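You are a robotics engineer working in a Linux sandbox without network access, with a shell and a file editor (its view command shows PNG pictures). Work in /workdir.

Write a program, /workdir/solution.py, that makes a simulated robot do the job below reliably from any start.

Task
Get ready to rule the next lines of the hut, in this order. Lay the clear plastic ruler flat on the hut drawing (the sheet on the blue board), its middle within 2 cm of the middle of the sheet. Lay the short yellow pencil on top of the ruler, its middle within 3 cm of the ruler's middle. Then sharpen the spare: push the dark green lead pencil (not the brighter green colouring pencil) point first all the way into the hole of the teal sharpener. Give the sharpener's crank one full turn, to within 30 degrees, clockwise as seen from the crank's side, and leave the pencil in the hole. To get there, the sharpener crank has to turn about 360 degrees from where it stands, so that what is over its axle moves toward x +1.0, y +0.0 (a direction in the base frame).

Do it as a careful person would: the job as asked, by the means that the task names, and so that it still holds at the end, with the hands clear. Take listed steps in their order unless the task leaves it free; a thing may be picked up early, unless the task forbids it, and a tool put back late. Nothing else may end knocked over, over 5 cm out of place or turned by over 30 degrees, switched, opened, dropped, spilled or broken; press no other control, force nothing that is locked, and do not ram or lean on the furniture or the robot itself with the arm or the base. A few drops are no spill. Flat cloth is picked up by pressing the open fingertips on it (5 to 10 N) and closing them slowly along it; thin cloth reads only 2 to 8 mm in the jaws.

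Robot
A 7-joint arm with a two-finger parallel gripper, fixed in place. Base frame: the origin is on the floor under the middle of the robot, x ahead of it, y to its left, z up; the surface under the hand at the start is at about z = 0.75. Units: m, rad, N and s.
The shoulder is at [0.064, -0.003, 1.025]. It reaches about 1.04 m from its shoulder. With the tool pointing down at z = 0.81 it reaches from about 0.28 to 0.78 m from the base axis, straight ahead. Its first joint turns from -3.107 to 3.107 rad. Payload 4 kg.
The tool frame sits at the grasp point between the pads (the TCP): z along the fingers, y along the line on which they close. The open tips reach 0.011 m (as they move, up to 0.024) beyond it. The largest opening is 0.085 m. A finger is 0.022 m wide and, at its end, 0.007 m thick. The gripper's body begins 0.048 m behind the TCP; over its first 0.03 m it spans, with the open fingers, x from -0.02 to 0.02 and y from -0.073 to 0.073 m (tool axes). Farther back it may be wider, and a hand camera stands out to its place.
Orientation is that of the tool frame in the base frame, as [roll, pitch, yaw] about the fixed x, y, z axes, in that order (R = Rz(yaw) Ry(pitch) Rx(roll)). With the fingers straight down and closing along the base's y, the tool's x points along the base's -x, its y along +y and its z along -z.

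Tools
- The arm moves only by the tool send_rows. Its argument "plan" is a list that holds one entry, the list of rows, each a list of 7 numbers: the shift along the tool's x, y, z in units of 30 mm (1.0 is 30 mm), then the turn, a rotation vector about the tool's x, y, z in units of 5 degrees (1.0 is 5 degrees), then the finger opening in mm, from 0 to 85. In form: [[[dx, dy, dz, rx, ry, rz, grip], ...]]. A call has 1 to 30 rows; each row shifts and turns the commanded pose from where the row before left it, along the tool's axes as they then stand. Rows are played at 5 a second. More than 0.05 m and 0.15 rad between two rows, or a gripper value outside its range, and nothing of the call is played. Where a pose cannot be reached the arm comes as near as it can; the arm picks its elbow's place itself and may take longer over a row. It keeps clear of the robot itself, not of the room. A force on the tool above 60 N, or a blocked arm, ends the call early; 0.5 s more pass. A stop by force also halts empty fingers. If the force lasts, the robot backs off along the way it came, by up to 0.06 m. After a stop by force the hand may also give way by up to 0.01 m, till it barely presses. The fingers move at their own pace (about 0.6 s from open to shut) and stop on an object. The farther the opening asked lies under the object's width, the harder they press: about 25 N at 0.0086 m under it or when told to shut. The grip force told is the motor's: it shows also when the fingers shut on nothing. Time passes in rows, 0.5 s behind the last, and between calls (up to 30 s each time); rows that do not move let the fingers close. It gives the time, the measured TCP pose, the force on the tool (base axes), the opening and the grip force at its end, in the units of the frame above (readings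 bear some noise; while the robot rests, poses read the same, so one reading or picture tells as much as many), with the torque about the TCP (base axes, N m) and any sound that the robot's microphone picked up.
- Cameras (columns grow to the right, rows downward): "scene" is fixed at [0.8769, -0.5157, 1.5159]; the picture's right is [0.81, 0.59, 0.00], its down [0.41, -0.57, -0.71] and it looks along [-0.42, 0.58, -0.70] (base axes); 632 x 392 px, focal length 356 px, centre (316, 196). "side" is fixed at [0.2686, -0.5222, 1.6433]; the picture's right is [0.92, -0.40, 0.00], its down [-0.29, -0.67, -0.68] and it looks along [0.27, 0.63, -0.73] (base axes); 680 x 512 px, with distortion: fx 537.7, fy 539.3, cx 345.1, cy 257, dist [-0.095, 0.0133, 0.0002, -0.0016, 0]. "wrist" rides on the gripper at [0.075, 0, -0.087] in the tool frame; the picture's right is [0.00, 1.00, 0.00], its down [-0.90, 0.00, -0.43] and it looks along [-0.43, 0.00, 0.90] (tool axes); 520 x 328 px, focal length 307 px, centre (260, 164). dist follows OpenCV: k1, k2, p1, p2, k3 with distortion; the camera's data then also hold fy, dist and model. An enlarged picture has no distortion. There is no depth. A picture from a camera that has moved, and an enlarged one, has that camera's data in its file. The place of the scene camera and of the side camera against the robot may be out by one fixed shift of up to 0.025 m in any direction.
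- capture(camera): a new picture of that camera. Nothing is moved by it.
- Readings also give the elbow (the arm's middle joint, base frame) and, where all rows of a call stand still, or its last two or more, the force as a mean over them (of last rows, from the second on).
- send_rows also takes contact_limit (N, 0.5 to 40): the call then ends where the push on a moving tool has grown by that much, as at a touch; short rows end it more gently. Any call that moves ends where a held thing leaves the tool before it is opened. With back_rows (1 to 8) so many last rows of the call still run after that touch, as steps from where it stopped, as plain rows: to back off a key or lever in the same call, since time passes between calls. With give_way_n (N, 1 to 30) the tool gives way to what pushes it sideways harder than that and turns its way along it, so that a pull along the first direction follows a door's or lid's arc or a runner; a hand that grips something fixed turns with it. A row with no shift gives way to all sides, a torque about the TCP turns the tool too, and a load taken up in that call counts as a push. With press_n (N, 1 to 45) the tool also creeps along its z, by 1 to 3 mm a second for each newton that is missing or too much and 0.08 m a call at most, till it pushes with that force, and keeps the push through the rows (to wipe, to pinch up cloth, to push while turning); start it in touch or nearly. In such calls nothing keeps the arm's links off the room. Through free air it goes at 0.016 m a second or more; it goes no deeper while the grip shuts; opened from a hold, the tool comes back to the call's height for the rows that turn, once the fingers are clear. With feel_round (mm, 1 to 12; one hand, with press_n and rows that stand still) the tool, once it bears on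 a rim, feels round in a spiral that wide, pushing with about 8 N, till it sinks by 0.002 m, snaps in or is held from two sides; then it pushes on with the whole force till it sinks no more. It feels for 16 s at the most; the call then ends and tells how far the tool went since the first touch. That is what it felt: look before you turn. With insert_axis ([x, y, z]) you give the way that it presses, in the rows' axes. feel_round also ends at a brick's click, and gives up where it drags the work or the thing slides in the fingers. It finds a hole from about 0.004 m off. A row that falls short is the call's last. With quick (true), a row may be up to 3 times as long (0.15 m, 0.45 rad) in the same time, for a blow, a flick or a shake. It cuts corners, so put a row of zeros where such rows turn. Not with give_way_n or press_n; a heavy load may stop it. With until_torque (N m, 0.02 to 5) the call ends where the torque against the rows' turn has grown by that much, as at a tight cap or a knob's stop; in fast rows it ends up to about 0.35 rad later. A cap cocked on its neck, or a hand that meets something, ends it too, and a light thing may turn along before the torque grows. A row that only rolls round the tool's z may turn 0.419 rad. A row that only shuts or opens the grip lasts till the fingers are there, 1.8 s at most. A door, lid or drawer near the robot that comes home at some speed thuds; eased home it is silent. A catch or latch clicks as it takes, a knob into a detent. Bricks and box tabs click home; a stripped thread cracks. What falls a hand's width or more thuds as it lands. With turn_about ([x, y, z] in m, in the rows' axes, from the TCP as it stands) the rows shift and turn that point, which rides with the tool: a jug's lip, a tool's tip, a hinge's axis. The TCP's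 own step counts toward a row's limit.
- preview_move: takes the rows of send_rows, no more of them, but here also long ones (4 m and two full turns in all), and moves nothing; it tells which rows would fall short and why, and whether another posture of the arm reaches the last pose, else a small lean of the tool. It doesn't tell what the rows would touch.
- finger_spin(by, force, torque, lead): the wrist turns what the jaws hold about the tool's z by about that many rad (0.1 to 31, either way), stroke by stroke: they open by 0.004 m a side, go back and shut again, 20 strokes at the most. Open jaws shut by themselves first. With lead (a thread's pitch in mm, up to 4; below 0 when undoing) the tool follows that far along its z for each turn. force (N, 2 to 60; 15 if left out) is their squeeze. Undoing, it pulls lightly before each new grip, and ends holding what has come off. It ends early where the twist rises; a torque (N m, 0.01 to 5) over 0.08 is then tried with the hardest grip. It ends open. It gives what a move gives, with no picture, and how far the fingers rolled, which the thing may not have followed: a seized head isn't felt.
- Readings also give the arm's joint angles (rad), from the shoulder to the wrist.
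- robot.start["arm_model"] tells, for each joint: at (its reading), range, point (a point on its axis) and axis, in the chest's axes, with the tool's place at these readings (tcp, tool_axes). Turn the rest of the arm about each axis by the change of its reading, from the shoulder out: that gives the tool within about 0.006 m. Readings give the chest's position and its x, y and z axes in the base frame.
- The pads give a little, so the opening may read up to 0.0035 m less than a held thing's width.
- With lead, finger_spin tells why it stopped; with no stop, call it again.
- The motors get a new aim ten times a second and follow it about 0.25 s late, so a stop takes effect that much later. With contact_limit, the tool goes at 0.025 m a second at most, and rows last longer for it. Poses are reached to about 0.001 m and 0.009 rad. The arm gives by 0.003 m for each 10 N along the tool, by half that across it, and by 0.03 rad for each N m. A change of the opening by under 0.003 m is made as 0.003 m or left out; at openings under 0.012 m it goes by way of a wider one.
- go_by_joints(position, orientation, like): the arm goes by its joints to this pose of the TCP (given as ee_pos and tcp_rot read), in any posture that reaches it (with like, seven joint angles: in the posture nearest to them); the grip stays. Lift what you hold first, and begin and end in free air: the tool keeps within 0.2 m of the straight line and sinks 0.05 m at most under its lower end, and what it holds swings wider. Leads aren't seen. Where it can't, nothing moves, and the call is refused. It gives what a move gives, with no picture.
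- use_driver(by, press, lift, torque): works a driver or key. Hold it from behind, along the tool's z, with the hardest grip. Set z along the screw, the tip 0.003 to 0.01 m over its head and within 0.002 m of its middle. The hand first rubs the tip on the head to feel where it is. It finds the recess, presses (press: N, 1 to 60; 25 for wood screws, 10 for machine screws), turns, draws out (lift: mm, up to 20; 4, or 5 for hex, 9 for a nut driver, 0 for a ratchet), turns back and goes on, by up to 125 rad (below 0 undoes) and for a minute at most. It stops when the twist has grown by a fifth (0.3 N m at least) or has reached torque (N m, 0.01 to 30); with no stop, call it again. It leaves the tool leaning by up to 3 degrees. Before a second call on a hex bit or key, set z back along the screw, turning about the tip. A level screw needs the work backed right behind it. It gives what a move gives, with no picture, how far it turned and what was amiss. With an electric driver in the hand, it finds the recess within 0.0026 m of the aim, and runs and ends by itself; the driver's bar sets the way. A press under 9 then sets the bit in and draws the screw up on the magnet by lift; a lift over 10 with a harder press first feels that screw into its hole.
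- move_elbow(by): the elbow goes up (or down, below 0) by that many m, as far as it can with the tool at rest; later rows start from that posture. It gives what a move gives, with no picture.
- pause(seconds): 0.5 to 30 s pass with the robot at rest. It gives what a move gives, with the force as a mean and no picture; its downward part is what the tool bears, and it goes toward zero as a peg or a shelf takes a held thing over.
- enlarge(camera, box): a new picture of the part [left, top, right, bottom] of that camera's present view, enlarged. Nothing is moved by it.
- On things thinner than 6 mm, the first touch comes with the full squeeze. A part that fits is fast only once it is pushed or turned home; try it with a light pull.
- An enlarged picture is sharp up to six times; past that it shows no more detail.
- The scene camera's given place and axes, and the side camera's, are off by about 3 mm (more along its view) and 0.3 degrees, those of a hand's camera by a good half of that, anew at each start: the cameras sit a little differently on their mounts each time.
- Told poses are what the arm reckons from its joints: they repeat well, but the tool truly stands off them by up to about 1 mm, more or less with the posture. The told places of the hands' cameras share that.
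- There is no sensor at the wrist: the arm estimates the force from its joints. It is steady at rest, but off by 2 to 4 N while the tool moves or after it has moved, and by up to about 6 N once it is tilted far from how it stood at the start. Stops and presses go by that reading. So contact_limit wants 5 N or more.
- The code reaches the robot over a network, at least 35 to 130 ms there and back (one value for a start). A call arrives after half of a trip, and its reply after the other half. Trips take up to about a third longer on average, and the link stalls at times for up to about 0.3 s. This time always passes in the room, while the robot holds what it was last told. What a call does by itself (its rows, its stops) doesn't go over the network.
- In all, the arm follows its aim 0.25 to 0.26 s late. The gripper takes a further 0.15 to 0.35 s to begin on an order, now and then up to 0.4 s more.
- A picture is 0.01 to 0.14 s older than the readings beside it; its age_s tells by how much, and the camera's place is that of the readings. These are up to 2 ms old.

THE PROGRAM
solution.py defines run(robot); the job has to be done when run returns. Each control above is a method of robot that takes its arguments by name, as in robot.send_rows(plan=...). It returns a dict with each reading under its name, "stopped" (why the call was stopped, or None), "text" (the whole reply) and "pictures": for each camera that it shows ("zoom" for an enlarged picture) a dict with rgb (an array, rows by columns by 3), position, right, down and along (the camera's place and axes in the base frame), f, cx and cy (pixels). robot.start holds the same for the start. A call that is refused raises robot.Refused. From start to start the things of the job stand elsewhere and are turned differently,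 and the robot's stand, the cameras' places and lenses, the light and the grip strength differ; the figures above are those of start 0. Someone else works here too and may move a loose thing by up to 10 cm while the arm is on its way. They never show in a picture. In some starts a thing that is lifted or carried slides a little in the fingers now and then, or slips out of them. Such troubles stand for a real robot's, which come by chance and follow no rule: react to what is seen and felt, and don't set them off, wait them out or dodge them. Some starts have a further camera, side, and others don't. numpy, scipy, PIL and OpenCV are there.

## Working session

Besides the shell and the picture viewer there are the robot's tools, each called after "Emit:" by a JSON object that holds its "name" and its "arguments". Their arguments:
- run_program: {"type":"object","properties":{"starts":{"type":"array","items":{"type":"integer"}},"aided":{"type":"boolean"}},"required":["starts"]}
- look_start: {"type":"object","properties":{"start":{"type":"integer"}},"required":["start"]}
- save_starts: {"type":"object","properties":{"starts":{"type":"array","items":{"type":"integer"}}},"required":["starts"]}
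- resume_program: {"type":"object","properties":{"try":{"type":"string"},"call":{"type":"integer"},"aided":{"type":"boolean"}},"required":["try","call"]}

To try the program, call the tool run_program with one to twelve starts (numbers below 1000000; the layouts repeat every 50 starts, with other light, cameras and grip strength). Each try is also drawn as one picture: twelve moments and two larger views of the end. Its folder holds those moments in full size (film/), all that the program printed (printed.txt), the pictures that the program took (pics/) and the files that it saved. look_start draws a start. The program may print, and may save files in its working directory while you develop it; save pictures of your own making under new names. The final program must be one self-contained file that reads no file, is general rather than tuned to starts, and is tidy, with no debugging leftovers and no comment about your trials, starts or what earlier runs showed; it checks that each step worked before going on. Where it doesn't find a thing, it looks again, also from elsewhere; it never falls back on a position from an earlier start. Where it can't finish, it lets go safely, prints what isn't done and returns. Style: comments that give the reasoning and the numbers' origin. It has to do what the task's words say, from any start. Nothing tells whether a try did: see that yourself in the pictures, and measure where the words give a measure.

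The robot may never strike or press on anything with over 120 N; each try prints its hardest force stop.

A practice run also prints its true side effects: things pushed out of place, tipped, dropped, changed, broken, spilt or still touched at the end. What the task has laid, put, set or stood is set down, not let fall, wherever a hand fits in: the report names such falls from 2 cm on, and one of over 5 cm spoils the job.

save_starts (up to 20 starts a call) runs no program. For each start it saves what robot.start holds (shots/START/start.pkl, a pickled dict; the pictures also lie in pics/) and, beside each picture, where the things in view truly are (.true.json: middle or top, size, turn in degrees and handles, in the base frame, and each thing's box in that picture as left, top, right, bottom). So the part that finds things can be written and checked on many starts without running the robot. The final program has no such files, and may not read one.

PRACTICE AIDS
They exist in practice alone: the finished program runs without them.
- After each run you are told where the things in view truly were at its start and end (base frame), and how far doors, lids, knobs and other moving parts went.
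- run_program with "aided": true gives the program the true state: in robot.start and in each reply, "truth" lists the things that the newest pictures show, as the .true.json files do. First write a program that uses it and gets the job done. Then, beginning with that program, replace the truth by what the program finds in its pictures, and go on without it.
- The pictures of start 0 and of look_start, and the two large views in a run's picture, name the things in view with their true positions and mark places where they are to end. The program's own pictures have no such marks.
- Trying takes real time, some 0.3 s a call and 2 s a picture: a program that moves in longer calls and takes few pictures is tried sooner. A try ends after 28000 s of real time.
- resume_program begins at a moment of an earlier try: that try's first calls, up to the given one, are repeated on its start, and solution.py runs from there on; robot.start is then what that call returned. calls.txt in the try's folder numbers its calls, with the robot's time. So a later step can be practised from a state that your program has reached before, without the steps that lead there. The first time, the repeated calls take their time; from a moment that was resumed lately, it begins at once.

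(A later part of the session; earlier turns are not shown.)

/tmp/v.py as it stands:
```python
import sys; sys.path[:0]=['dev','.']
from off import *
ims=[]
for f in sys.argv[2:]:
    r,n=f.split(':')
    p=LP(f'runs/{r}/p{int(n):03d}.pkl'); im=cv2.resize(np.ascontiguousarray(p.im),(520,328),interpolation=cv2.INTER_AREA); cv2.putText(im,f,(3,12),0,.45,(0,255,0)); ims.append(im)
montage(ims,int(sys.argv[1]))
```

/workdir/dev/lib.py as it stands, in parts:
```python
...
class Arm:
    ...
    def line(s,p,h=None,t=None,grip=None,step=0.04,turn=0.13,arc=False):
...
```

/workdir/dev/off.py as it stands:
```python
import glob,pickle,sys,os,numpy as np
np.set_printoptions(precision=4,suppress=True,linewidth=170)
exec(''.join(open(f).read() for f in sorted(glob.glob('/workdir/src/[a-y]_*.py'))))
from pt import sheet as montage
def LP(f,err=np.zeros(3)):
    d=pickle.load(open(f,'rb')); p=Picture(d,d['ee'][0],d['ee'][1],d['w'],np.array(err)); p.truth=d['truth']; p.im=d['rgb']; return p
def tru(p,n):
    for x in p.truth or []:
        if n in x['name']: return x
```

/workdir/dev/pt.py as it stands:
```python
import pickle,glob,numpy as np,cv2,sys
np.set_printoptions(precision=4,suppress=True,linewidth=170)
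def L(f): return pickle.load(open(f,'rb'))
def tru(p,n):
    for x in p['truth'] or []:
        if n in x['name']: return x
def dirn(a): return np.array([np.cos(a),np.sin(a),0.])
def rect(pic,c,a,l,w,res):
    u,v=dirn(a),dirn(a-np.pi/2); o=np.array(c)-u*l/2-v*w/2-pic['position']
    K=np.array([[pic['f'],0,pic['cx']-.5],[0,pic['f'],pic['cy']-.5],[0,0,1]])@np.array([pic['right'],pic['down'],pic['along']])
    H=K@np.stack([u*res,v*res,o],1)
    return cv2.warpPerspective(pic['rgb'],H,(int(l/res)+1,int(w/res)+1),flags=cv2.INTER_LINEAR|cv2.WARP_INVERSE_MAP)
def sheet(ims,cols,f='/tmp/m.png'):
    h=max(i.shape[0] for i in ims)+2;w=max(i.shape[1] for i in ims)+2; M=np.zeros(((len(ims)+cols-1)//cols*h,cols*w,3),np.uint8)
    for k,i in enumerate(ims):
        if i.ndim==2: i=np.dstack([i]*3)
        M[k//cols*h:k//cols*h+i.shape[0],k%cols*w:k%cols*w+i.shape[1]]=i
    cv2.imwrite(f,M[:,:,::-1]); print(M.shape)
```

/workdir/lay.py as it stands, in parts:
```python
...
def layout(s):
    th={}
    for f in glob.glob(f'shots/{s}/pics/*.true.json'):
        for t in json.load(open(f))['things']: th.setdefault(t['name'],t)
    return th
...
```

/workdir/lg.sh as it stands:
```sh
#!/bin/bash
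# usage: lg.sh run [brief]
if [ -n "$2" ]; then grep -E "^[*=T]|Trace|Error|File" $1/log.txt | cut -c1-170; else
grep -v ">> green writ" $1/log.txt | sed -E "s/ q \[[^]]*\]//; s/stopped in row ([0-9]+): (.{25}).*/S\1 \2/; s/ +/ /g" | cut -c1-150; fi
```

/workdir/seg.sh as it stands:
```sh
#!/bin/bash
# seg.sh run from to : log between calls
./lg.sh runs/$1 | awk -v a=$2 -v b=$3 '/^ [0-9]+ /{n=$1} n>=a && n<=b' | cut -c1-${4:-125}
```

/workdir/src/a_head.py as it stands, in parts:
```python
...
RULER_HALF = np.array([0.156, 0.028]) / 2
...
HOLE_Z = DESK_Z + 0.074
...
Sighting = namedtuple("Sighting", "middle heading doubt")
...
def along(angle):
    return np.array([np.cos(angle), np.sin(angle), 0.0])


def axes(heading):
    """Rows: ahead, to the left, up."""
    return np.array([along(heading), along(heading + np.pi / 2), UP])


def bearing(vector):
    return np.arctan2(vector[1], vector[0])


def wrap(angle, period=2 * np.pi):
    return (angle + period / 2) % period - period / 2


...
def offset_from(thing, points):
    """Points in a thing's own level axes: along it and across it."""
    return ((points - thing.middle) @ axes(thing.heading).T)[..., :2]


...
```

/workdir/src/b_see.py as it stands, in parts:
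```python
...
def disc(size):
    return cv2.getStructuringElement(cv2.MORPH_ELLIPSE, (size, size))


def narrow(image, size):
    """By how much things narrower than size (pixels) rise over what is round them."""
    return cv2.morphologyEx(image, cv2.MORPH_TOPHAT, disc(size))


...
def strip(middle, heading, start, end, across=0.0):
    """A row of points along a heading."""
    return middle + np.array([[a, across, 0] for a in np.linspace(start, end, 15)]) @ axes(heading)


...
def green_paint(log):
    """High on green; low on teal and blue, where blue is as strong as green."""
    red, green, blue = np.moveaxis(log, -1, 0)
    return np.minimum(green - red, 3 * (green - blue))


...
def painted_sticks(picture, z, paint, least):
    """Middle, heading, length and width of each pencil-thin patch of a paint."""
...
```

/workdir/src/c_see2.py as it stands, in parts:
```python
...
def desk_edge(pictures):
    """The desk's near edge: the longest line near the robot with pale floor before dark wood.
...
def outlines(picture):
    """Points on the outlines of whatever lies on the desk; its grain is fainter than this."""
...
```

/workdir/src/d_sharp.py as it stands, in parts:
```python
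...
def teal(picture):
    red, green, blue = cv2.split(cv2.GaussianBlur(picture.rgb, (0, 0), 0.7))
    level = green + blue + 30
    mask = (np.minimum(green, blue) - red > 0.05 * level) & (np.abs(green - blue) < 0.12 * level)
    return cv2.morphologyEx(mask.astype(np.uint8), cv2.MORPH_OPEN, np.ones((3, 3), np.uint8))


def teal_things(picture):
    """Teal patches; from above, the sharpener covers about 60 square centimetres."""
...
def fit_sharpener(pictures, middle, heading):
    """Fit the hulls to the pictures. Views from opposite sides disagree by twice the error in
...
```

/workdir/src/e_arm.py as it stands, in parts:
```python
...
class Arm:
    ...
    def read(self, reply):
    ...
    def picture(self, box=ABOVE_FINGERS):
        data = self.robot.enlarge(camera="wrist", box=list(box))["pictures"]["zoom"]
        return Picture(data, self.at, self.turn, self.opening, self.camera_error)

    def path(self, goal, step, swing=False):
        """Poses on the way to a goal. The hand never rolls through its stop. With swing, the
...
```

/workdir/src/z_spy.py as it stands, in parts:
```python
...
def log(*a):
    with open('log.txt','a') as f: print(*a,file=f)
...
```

View /tmp/m.png

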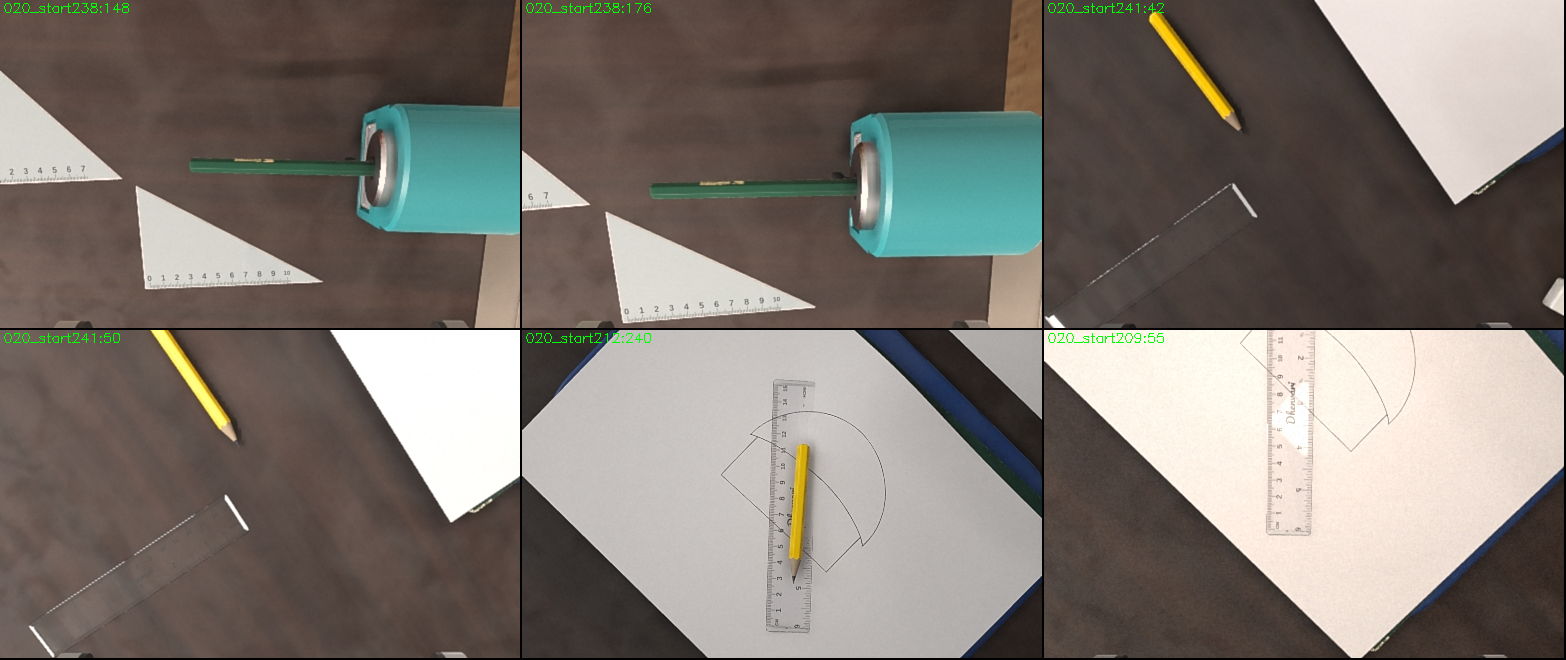

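```bash
cd /workdir && grep -l "held thing" runs/01[3-7]*/log.txt | tr '\n' ' '; echo; grep -h "held thing" runs/01[3-7]*/log.txt | cut -c1-30 | sort | awk '{print $1}' | uniq -c; grep -c -E "^carry" runs/01[3-7]*/log.txt | tr '\n' ' ' | sed 's/runs.//g; s/.log.txt//g'; echo; for x in "224 110 113" "248 102 105" "238 78 80" "238 116 119" "204 104 106" "204 122 127"; do set -- $x; ./seg.sh 020_start$1 $2 $3 | grep -v "art brush"; echo; done
```

```text
runs/013_start24/log.txt runs/014_start19/log.txt runs/014_start29/log.txt runs/014_start37/log.txt runs/014_start5/log.txt runs/014_start6/log.txt runs/015_start19/log.txt runs/015_start44/log.txt runs/015_start6/log.txt 
      3 PINCH
      6 close
      1 ease
      3 lift
      1 press
      7 still
      2 turn1
013_start24:5 014_start1:5 014_start12:5 014_start19:0 014_start29:4 014_start37:4 014_start44:4 014_start46:4 014_start5:4 014_start6:0 014_start9:4 015_start19:0 015_start44:0 015_start6:0 016_start12:1 016_start19:1 016_start44:1 016_start6:1 017_start100:0 017_start101:0 017_start104:0 017_start109:0 017_start113:0 017_start124:0 017_start126:0 017_start132:0 017_start137:0 017_start138:0 017_start145:0 017_start146:0 
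 110 181s send 1 [0.2835 0.3198 0.7754] F [ 1 -1 0] w 7.2 
 >> green soft lea ([0.283, 0.321, 0.754], 121.0, 29, None) in tool [ 1.1 0.2 21.4]
 111 pic
= front_end [59.3807 0.8141]
 112 182s send 5 [0.2829 0.3202 0.8051] F [-1 0 -1] w 7.2 
 >> green soft lea ([0.283, 0.321, 0.784], 121.0, 29, None) in tool [ 0.6 0.4 21.1]
 113 188s send 30 [0.4753 0.2677 0.804 ] F [ 0 -1 1] w 0.0 S24 the held thing left the t
 >> green soft lea ([0.461, 0.273, 0.754], 28.0, 120, None) in tool [-12.1 -8.7 50.1]
TROUBLE it slipped out of the fingers
* let_go

 102 170s send 1 [0.5014 0.1725 0.7752] F [-1 0 -1] w 7.9 
 >> green soft lea ([0.501, 0.173, 0.754], 170.0, 1, None) in tool [ 0.5 0.4 21.2]
 103 pic
= front_end [58.1326 -1.0645]
 104 172s send 5 [0.5019 0.1729 0.8053] F [-2 -2 -2] w 7.9 
 >> green soft lea ([0.502, 0.173, 0.784], 170.0, 1, None) in tool [-0.1 0.1 21.3]
 105 176s send 30 [0.5439 0.1598 0.8048] F [-3 0 0] w 0.0 S17 the held thing left the t
 >> green soft lea ([0.56, 0.167, 0.755], 104.0, 120, None) in tool [ 5.9 16.8 49.8]
TROUBLE it slipped out of the fingers
* let_go

 78 119s send 1 [ 0.6821 -0.0056 0.776 ] F [ 0 -2 9] w 7.9 
 79 121s send 6 [ 0.6818 -0.0058 0.8096] F [ 0 -1 2] w 7.9 
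 >> short yellow p ([0.687, -0.001, 0.787], -135.0, 0, None) in tool [-3.6 0.3 23.4]
 80 124s send 12 [ 0.913 -0.0008 0.8119] F [ 1 -1 3] w 0.0 S12 the held thing left the t
 >> clear ruler ([0.925, -0.002, 0.764], -1.0, 0, None) in tool [-9.8 1.2 48.4]
 >> short yellow p ([0.884, -0.007, 0.768], -170.0, 60, None) in tool [-44.9 6.9 27.2]
TROUBLE it slipped out of the fingers
* let_go

 116 170s send 1 [ 0.3243 -0.1369 0.7757] F [-1 -1 4] w 7.3 
 >> green soft lea ([0.325, -0.138, 0.754], -53.0, 26, None) in tool [ 1.3 0. 21.7]
 117 pic
= front_end [58.7344 1.7296]
 118 172s send 5 [ 0.3241 -0.1363 0.8051] F [ 0 -1 2] w 7.3 
 >> green soft lea ([0.325, -0.137, 0.783], -53.0, 26, None) in tool [ 1.1 -0.3 22.1]
 119 175s send 18 [ 0.4787 -0.2949 0.805 ] F [ 2 -2 1] w 0.0 S13 the held thing left the t
 >> green soft lea ([0.458, -0.261, 0.754], -97.0, 60, None) in tool [-25.1 30.6 51.1]
TROUBLE it slipped out of the fingers
* let_go

 104 159s send 1 [0.3603 0.4982 0.7776] F [-3 1 3] w 8.1 
 105 161s send 5 [0.3606 0.498 0.8127] F [-2 2 -2] w 8.1 
 >> short yellow p ([0.362, 0.502, 0.789], -105.0, 0, None) in tool [-3.3 0.3 23.8]
 106 164s send 13 [0.6481 0.5466 0.8109] F [-4 -1 2] w 0.0 S13 the held thing left the t
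 >> short yellow p ([0.617, 0.548, 0.767], -135.0, 60, None) in tool [-34.5 -21.9 35. ]
TROUBLE it slipped out of the fingers
* let_go

 122 182s send 3 [0.6152 0.5501 0.8126] F [ 0 -2 1] w 8.1 
 >> short yellow p ([0.615, 0.549, 0.788], -137.0, 59, None) in tool [-8.5 0.5 23.1]
 123 184s send 2 [0.6492 0.5461 0.8126] F [0 0 1] w 8.1 
 >> short yellow p ([0.649, 0.546, 0.788], -140.0, 59, None) in tool [-7.8 -0. 23.3]
 124 186s send 2 [0.6485 0.5459 0.7979] F [0 1 0] w 8.1 
 >> short yellow p ([0.649, 0.545, 0.774], -140.0, 59, None) in tool [-7.6 1. 22.7]
 125 188s send 1 [0.6498 0.5463 0.8023] F [0 2 0] w 8.1 
 >> short yellow p ([0.65, 0.546, 0.778], -140.0, 59, None) in tool [-7.6 0.4 23.1]
 126 188s send 1 [0.6499 0.5464 0.7999] F [-3 0 1] w 8.1 
 >> short yellow p ([0.65, 0.546, 0.776], -139.0, 59, None) in tool [-7.6 0.4 22.7]
 127 190s send 7 conta=5 [0.649 0.5461 0.7921] F [-2 0 1] w 8.1 S7 the force on the tool cha
 >> clear ruler ([0.654, 0.552, 0.764], 43.0, 0, None) in tool [-1.4 -1.2 29.1]
 >> short yellow p ([0.649, 0.545, 0.768], -138.0, 60, None) in tool [-8.1 0.7 22.7]
= feel -0.1
```

```bash
cd /workdir && ./lg.sh runs/020_start230 | grep -E "find ruler|>> short" | cut -c1-90; ./seg.sh 020_start232 25 40 | grep -E "pic|=|TRO"; python /tmp/v.py 3 020_start232:28 020_start232:30 020_start232:32 
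```

```text
= find ruler [0.4231 0.0702 0.751 ] -1.0 doubt 0.56 err [ 1.9 -0.2] -1.0
= find ruler [0.4463 0.0537 0.751 ] -0.5 doubt 0.56 err [2.7 0.3] -0.5
= find ruler [0.4476 0.0772 0.751 ] -0.0 doubt 0.56 err [ 2.4 -0.2] -1.0
= find ruler [0.4054 0.1574 0.751 ] 6.5 doubt 0.56 err [2.7 0.3] -0.5
= find ruler [0.3908 0.2342 0.751 ] 10.0 doubt 0.56 err [3.3 0.3] -0.0
= find ruler [0.4045 0.2851 0.751 ] 11.5 doubt 0.56 err [ 1.5 -0.4] -0.5
= find ruler [0.3983 0.3945 0.751 ] 17.0 doubt 0.56 err [3.1 0.6] -0.0
= find ruler [0.4003 0.3909 0.751 ] 14.0 doubt 0.56 err [2.9 0.4] -1.0
= find ruler [0.3901 0.4182 0.751 ] 15.5 doubt 0.56 err [ 3. -0.] -0.5
= find ruler [0.3908 0.4137 0.751 ] 13.5 doubt 0.56 err [2.5 0.7] -0.5
= find ruler [0.2882 0.4466 0.751 ] 16.5 doubt 0.56 err [3.4 1.5] -0.5
= find ruler [0.289 0.4432 0.751 ] 13.0 doubt 0.56 err [ 2.9 -0.9] -0.0
= find ruler [0.2276 0.4423 0.751 ] 13.5 doubt 0.56 err [0.8 1.5] -0.5
= find ruler [0.6035 0.3985 0.764 ] 35.0 doubt 0.56 err [2.1 0.4] -1.0
 >> short yellow p ([0.3, 0.319, 0.755], -90.0, 32, None) in tool [-2. -0.2 21. ]
 >> short yellow p ([0.301, 0.319, 0.79], -90.0, 32, None) in tool [-1.4 0.1 20.8]
 >> short yellow p ([0.602, 0.397, 0.789], -145.0, 31, None) in tool [-1.3 -0.3 20.5]
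 >> short yellow p ([0.602, 0.398, 0.779], -145.0, 32, None) in tool [-1.2 -0.4 20.3]
 >> short yellow p ([0.602, 0.398, 0.769], -145.0, 31, None) in tool [-1.9 -0. 20.6]
 >> short yellow p ([0.602, 0.398, 0.77], -145.0, 31, None) in tool [-1.9 -0.1 20.3]
 >> short yellow p ([0.601, 0.401, 0.768], -145.0, 60, None) in tool [-1.2 -3. 22.6]
= find ruler [0.6037 0.3999 0.764 ] 37.0 doubt 0.56 err [ 1.9 -1.3] 1.0
 25 pic
= find sheet [0.6018 0.4987 0.763 ] 90.2 doubt 0.16 err [-0.8 -8.2] -2.8
 28 pic
= find sharpener [ 0.5972 -0.1891 0.814 ] 0.0 doubt 0.05
 30 pic
 32 pic
TROUBLE the sharpener's hole cannot be made out
 34 pic
= find sharpener [ 0.597 -0.19 0.814] 0.0 doubt 0.04
 36 pic
 38 pic
= measure_sharpener (Sighting(middle=array([ 0.599 , -0.1481, 0.824 ]), heading=np.float64(1.5650658222809795), doubt=np.floa
 40 pic
= find ruler [0.4741 0.2989 0.751 ] -1.0 doubt 0.56 err [2.9 0.2] -1.0
(330, 1566, 3)
```

```bash
cd /workdir && cat > /tmp/e.py <<'EOF'
import sys,re; sys.path[:0]=['dev','.']
from off import *
ims=[]
for run in sys.argv[1:]:
    L=open(f'runs/{run}/log.txt').read()
    fs=sorted(glob.glob(f'runs/{run}/p*.pkl')); ov=[LP(f) for f in fs[:11]]
    edge=desk_edge(ov); cl=np.vstack([outlines(p) for p in ov])
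    im=np.zeros((330,700,3),np.uint8); px=lambda p:(lambda o:np.c_[520-o[:,1]*600,300-o[:,0]*600].astype(int))(offset_from(edge,np.atleast_2d(p)))
    q=px(cl); q=q[(q[:,0]>=0)&(q[:,0]<700)&(q[:,1]>=0)&(q[:,1]<330)]; im[q[:,1],q[:,0]]=255
    for l in re.findall(r'= find ruler.*',L):
        v=[float(x) for x in re.findall(r'-?\d+\.?\d*',l)]; R=Sighting(np.array(v[:3]),radians(v[3]),0)
        c=px(R.middle+np.array([[-1,-1,0],[-1,1,0],[1,1,0],[1,-1,0]])*np.r_[RULER_HALF,0]@axes(R.heading)); cv2.polylines(im,[c.astype(np.int32)],True,(255,90,0))
    cv2.line(im,(0,300),(700,300),(0,90,255)); cv2.putText(im,run,(2,322),0,.4,(0,255,0)); ims.append(im)
montage(ims,2)
EOF
python /tmp/e.py 020_start230 020_start246 020_start224 020_start204
cat > /tmp/f.py <<'EOF'
import sys,re; sys.path[:0]=['dev','.']
from off import *
ps=[LP(f'runs/020_start232/p0{n}.pkl') for n in (28,30,32)]; m=teal_things(ps[0])[0].middle
for h in radians([0,45,90,135]): print(np.degrees(h),fit_sharpener(ps[:1],m,h)[0])
for h in radians([90,270]): print(fit_sharpener(ps,m,h))
print([np.degrees(bearing(p.turn[:,0])) for p in ps])
EOF
python /tmp/f.py
```

```text
(664, 1404, 3)
0.0 Sighting(middle=array([ 0.6398, -0.1912,  0.824 ]), heading=np.float64(-0.027861472544586444), doubt=np.float64(3.036396447665145))
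45.0 Sighting(middle=array([ 0.6269, -0.1586,  0.824 ]), heading=np.float64(0.8159210617928073), doubt=np.float64(6.538059068976705))
90.0 Sighting(middle=array([ 0.5977, -0.1473,  0.824 ]), heading=np.float64(1.57258662384191), doubt=np.float64(0.24412707105900955))
135.0 Sighting(middle=array([ 0.5977, -0.1473,  0.824 ]), heading=np.float64(1.572586574475236), doubt=np.float64(0.24412682909784938))
(Sighting(middle=array([ 0.599 , -0.1481,  0.824 ]), heading=np.float64(1.5661648121273897), doubt=np.float64(2.138637680192139)), array([0.001 , 0.0001, 0.0018]))
(Sighting(middle=array([ 0.5988, -0.2332,  0.824 ]), heading=np.float64(4.716814621822173), doubt=np.float64(6.598107939798497)), array([0.0008, 0.0002, 0.0022]))
[np.float64(-20.22541016811806), np.float64(90.29814851261774), np.float64(-90.01166961505233)]
```

View /tmp/m.png

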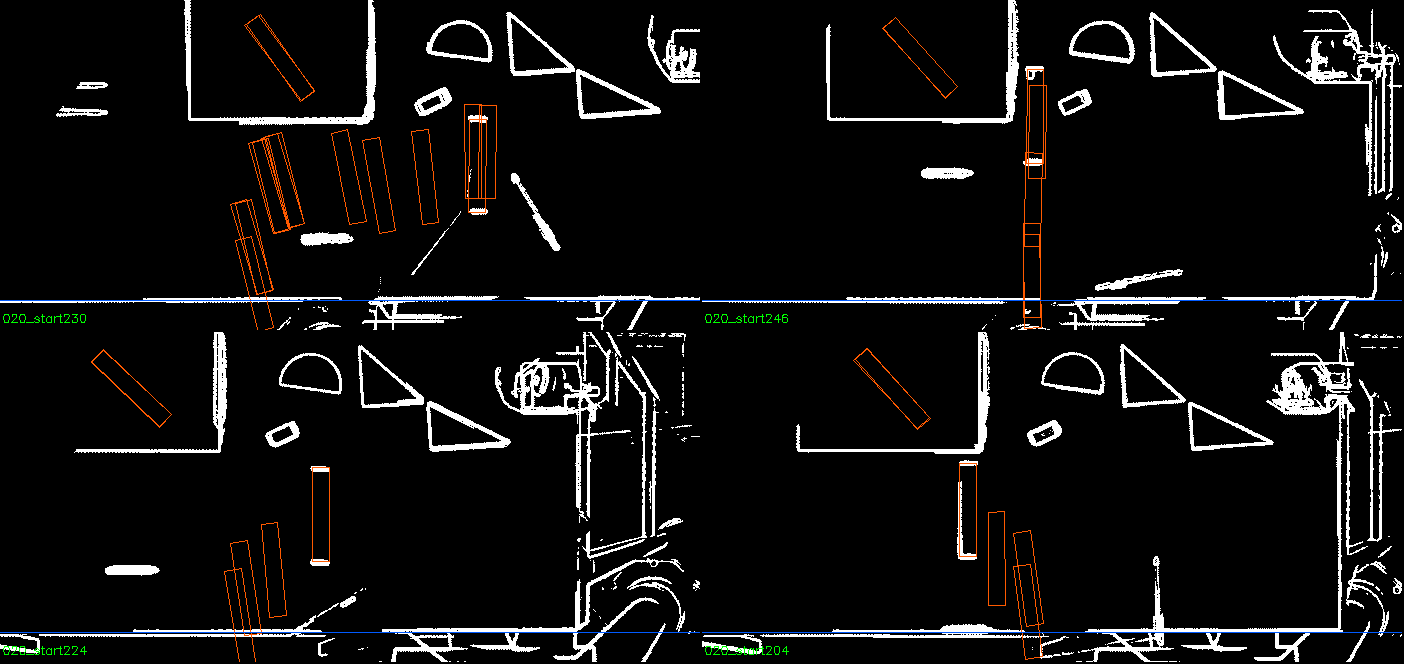

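```bash
cd /workdir && ls runs/020_start230/p0[01]*.pkl | head -5 | tr '\n' ' '; python /tmp/v.py 3 020_start230:5 020_start230:7 020_start230:9 020_start232:30 020_start232:32 020_start232:36
```

```text
runs/020_start230/p003.pkl runs/020_start230/p005.pkl runs/020_start230/p007.pkl runs/020_start230/p009.pkl runs/020_start230/p011.pkl (660, 1566, 3)
```

View /tmp/m.png

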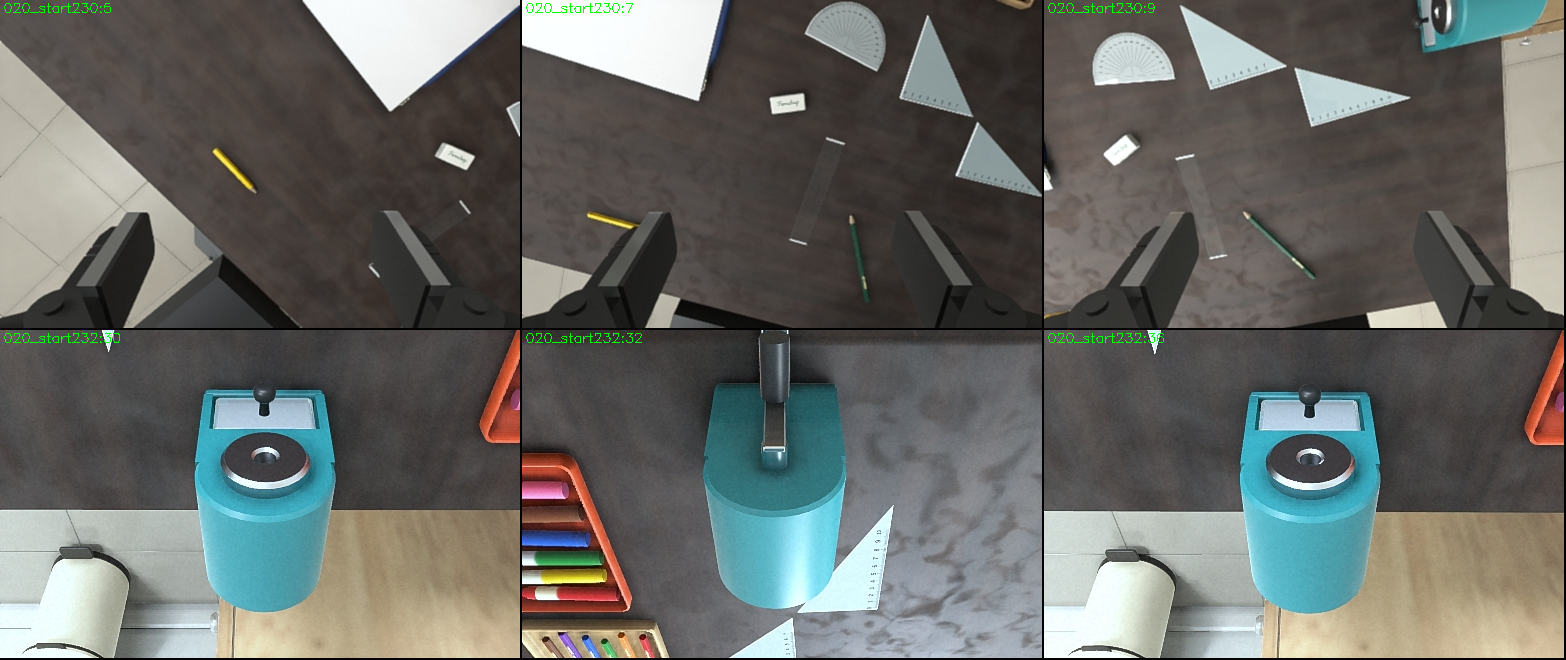

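```bash
cd /workdir && cat > /tmp/f.py <<'EOF'
import sys,re; sys.path[:0]=['dev','.']
from off import *
p=LP('runs/020_start238/p148.pkl'); print(painted_sticks(p,HOLE_Z,green_paint,0.2))
plan=p.plan(HOLE_Z); ridge=narrow(green_paint(plan.log),15); mask = ridge > np.maximum(.2, cv2.dilate(ridge, disc(21)) / 3)
ims=[(np.clip(ridge*300,0,255)).astype(np.uint8),mask.astype(np.uint8)*255]
ims+=[cv2.resize(teal(LP(f'runs/020_start232/p0{n}.pkl'))*255,(400,252)) for n in (30,32)]
montage(ims,4)
EOF
python /tmp/f.py
```

```text
[]
(301, 1608, 3)
```

View /tmp/m.png

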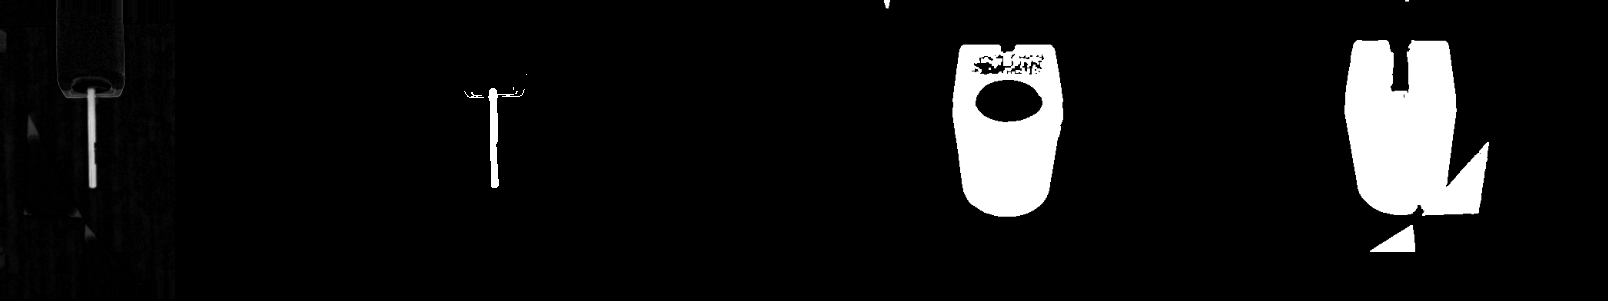

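```bash
cd /workdir && cat >> dev/off.py <<'EOF'
import re
def phases(run):
    """list of (phase, [picture files], lines)"""
    out=[]
    for l in open(f'{run}/log.txt'):
        if l.startswith('* '): out.append((l[2:].strip(),[],[]))
        elif out:
            m=re.match(r'\s+(\d+) pic',l)
            if m: out[-1][1].append(f'{run}/p{int(m[1]):03d}.pkl')
            if l[0] in '=T': out[-1][2].append(l.strip())
    return out
def disc_truth(run):
    from lay import layout,get
    th=layout(int(run.split('start')[1])%50); ax=np.array(get(th,'crank')['axis'])
    return Sighting(np.array(get(th,'hole')['top'])+0.049*ax,bearing(ax),0)
EOF
cat > /tmp/f.py <<'EOF'
import sys,re; sys.path[:0]=['dev','.']
import off; from off import *
def mk(f):
    def teal(picture):
        red, green, blue = cv2.split(cv2.GaussianBlur(picture.rgb, (0, 0), 0.7))
        level = green + blue + 30
        t=(np.minimum(green, blue) - red)/level*(np.abs(green - blue) < 0.12 * level)
        mask = t > (f*np.percentile(t,97) if f>0 else -f)
        return cv2.morphologyEx(mask.astype(np.uint8), cv2.MORPH_OPEN, np.ones((3, 3), np.uint8))
    return teal
ims=[]
for run in sorted(glob.glob('runs/02*')+glob.glob('runs/019*')):
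    ph=[p for p in phases(run) if p[0]=='measure_sharpener'][0]; ps=[LP(f) for f in ph[1][-3:]]; T=disc_truth(run); m=T.middle-0.043*along(T.heading)
    o=run[5:]
    for f in (-0.05,0.25,0.33,0.45):
        off.teal=mk(f); s,e=fit_sharpener(ps,m,T.heading); o+=f' | {(offset_from(T,s.middle)*1000).round(1)} {np.degrees(wrap(s.heading-T.heading)):.1f} d{s.doubt:.2f}'
    print(o); off.teal=mk(0.33)
    ims+=[cv2.resize(off.teal(p)*255,(170,107),interpolation=cv2.INTER_AREA) for p in ps]
montage(ims,9)
EOF
python /tmp/f.py
```

```text
019_start0 | [ 0.5 -0.5] -0.5 d0.39 | [ 0.5 -0.4] -0.5 d0.39 | [ 0.4 -0.4] -0.5 d0.43 | [ 0.5 -0.3] -0.5 d0.52
019_start19 | [-0.7 -0.2] -0.3 d0.42 | [-0.7 -0.2] -0.2 d0.41 | [-0.7 -0.1] -0.2 d0.43 | [-0.6 -0.1] -0.2 d0.56
020_start204 | [ 1.  -0.1] 0.0 d0.62 | [ 1.  -0.1] 0.1 d0.63 | [1. 0.] 0.2 d0.68 | [1.1 0.2] 0.3 d0.78
020_start209 | [ 0.9 -0.1] 0.3 d0.49 | [ 0.9 -0.1] 0.4 d0.51 | [ 0.9 -0. ] 0.5 d0.55 | [0.9 0. ] 0.6 d0.67
020_start212 | [-0.3  0.6] -0.4 d0.39 | [-0.3  0.6] -0.4 d0.40 | [-0.3  0.7] -0.3 d0.43 | [-0.2  0.8] -0.2 d0.52
020_start224 | [-0.9 -0.4] -0.4 d0.48 | [-0.9 -0.3] -0.4 d0.50 | [-0.8 -0.3] -0.4 d0.56 | [-0.8 -0.2] -0.3 d0.71
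020_start230 | [-0.5  1.5] -0.0 d0.45 | [-0.5  1.5] -0.0 d0.45 | [-0.5  1.5] -0.0 d0.47 | [-0.4  1.5] -0.0 d0.55
020_start232 | [-1.1  1. ] -0.3 d2.14 | [-1.1  1.1] -0.2 d1.76 | [-1.3  0.9] -0.3 d0.40 | [-1.3  0.9] -0.2 d0.48
020_start238 | [1.3 0.2] -0.1 d0.61 | [1.2 0.2] -0.1 d0.64 | [1.2 0.2] -0.0 d0.74 | [1.3 0.3] -0.0 d0.88
020_start241 | [-0.4  0. ] -0.1 d0.39 | [-0.5  0.1] -0.0 d0.41 | [-0.4  0.1] -0.0 d0.46 | [-0.4  0.2] 0.1 d0.59
020_start246 | [2.  0.1] -0.2 d0.48 | [2.  0.1] -0.1 d0.46 | [2.  0.1] 0.0 d0.47 | [2.1 0.3] 0.2 d0.55
020_start248 | [ 1.  -0.6] -0.3 d0.49 | [ 1.  -0.5] -0.3 d0.50 | [ 1.  -0.6] -0.3 d0.54 | [ 1.  -0.5] -0.2 d0.68
(436, 1548, 3)
```

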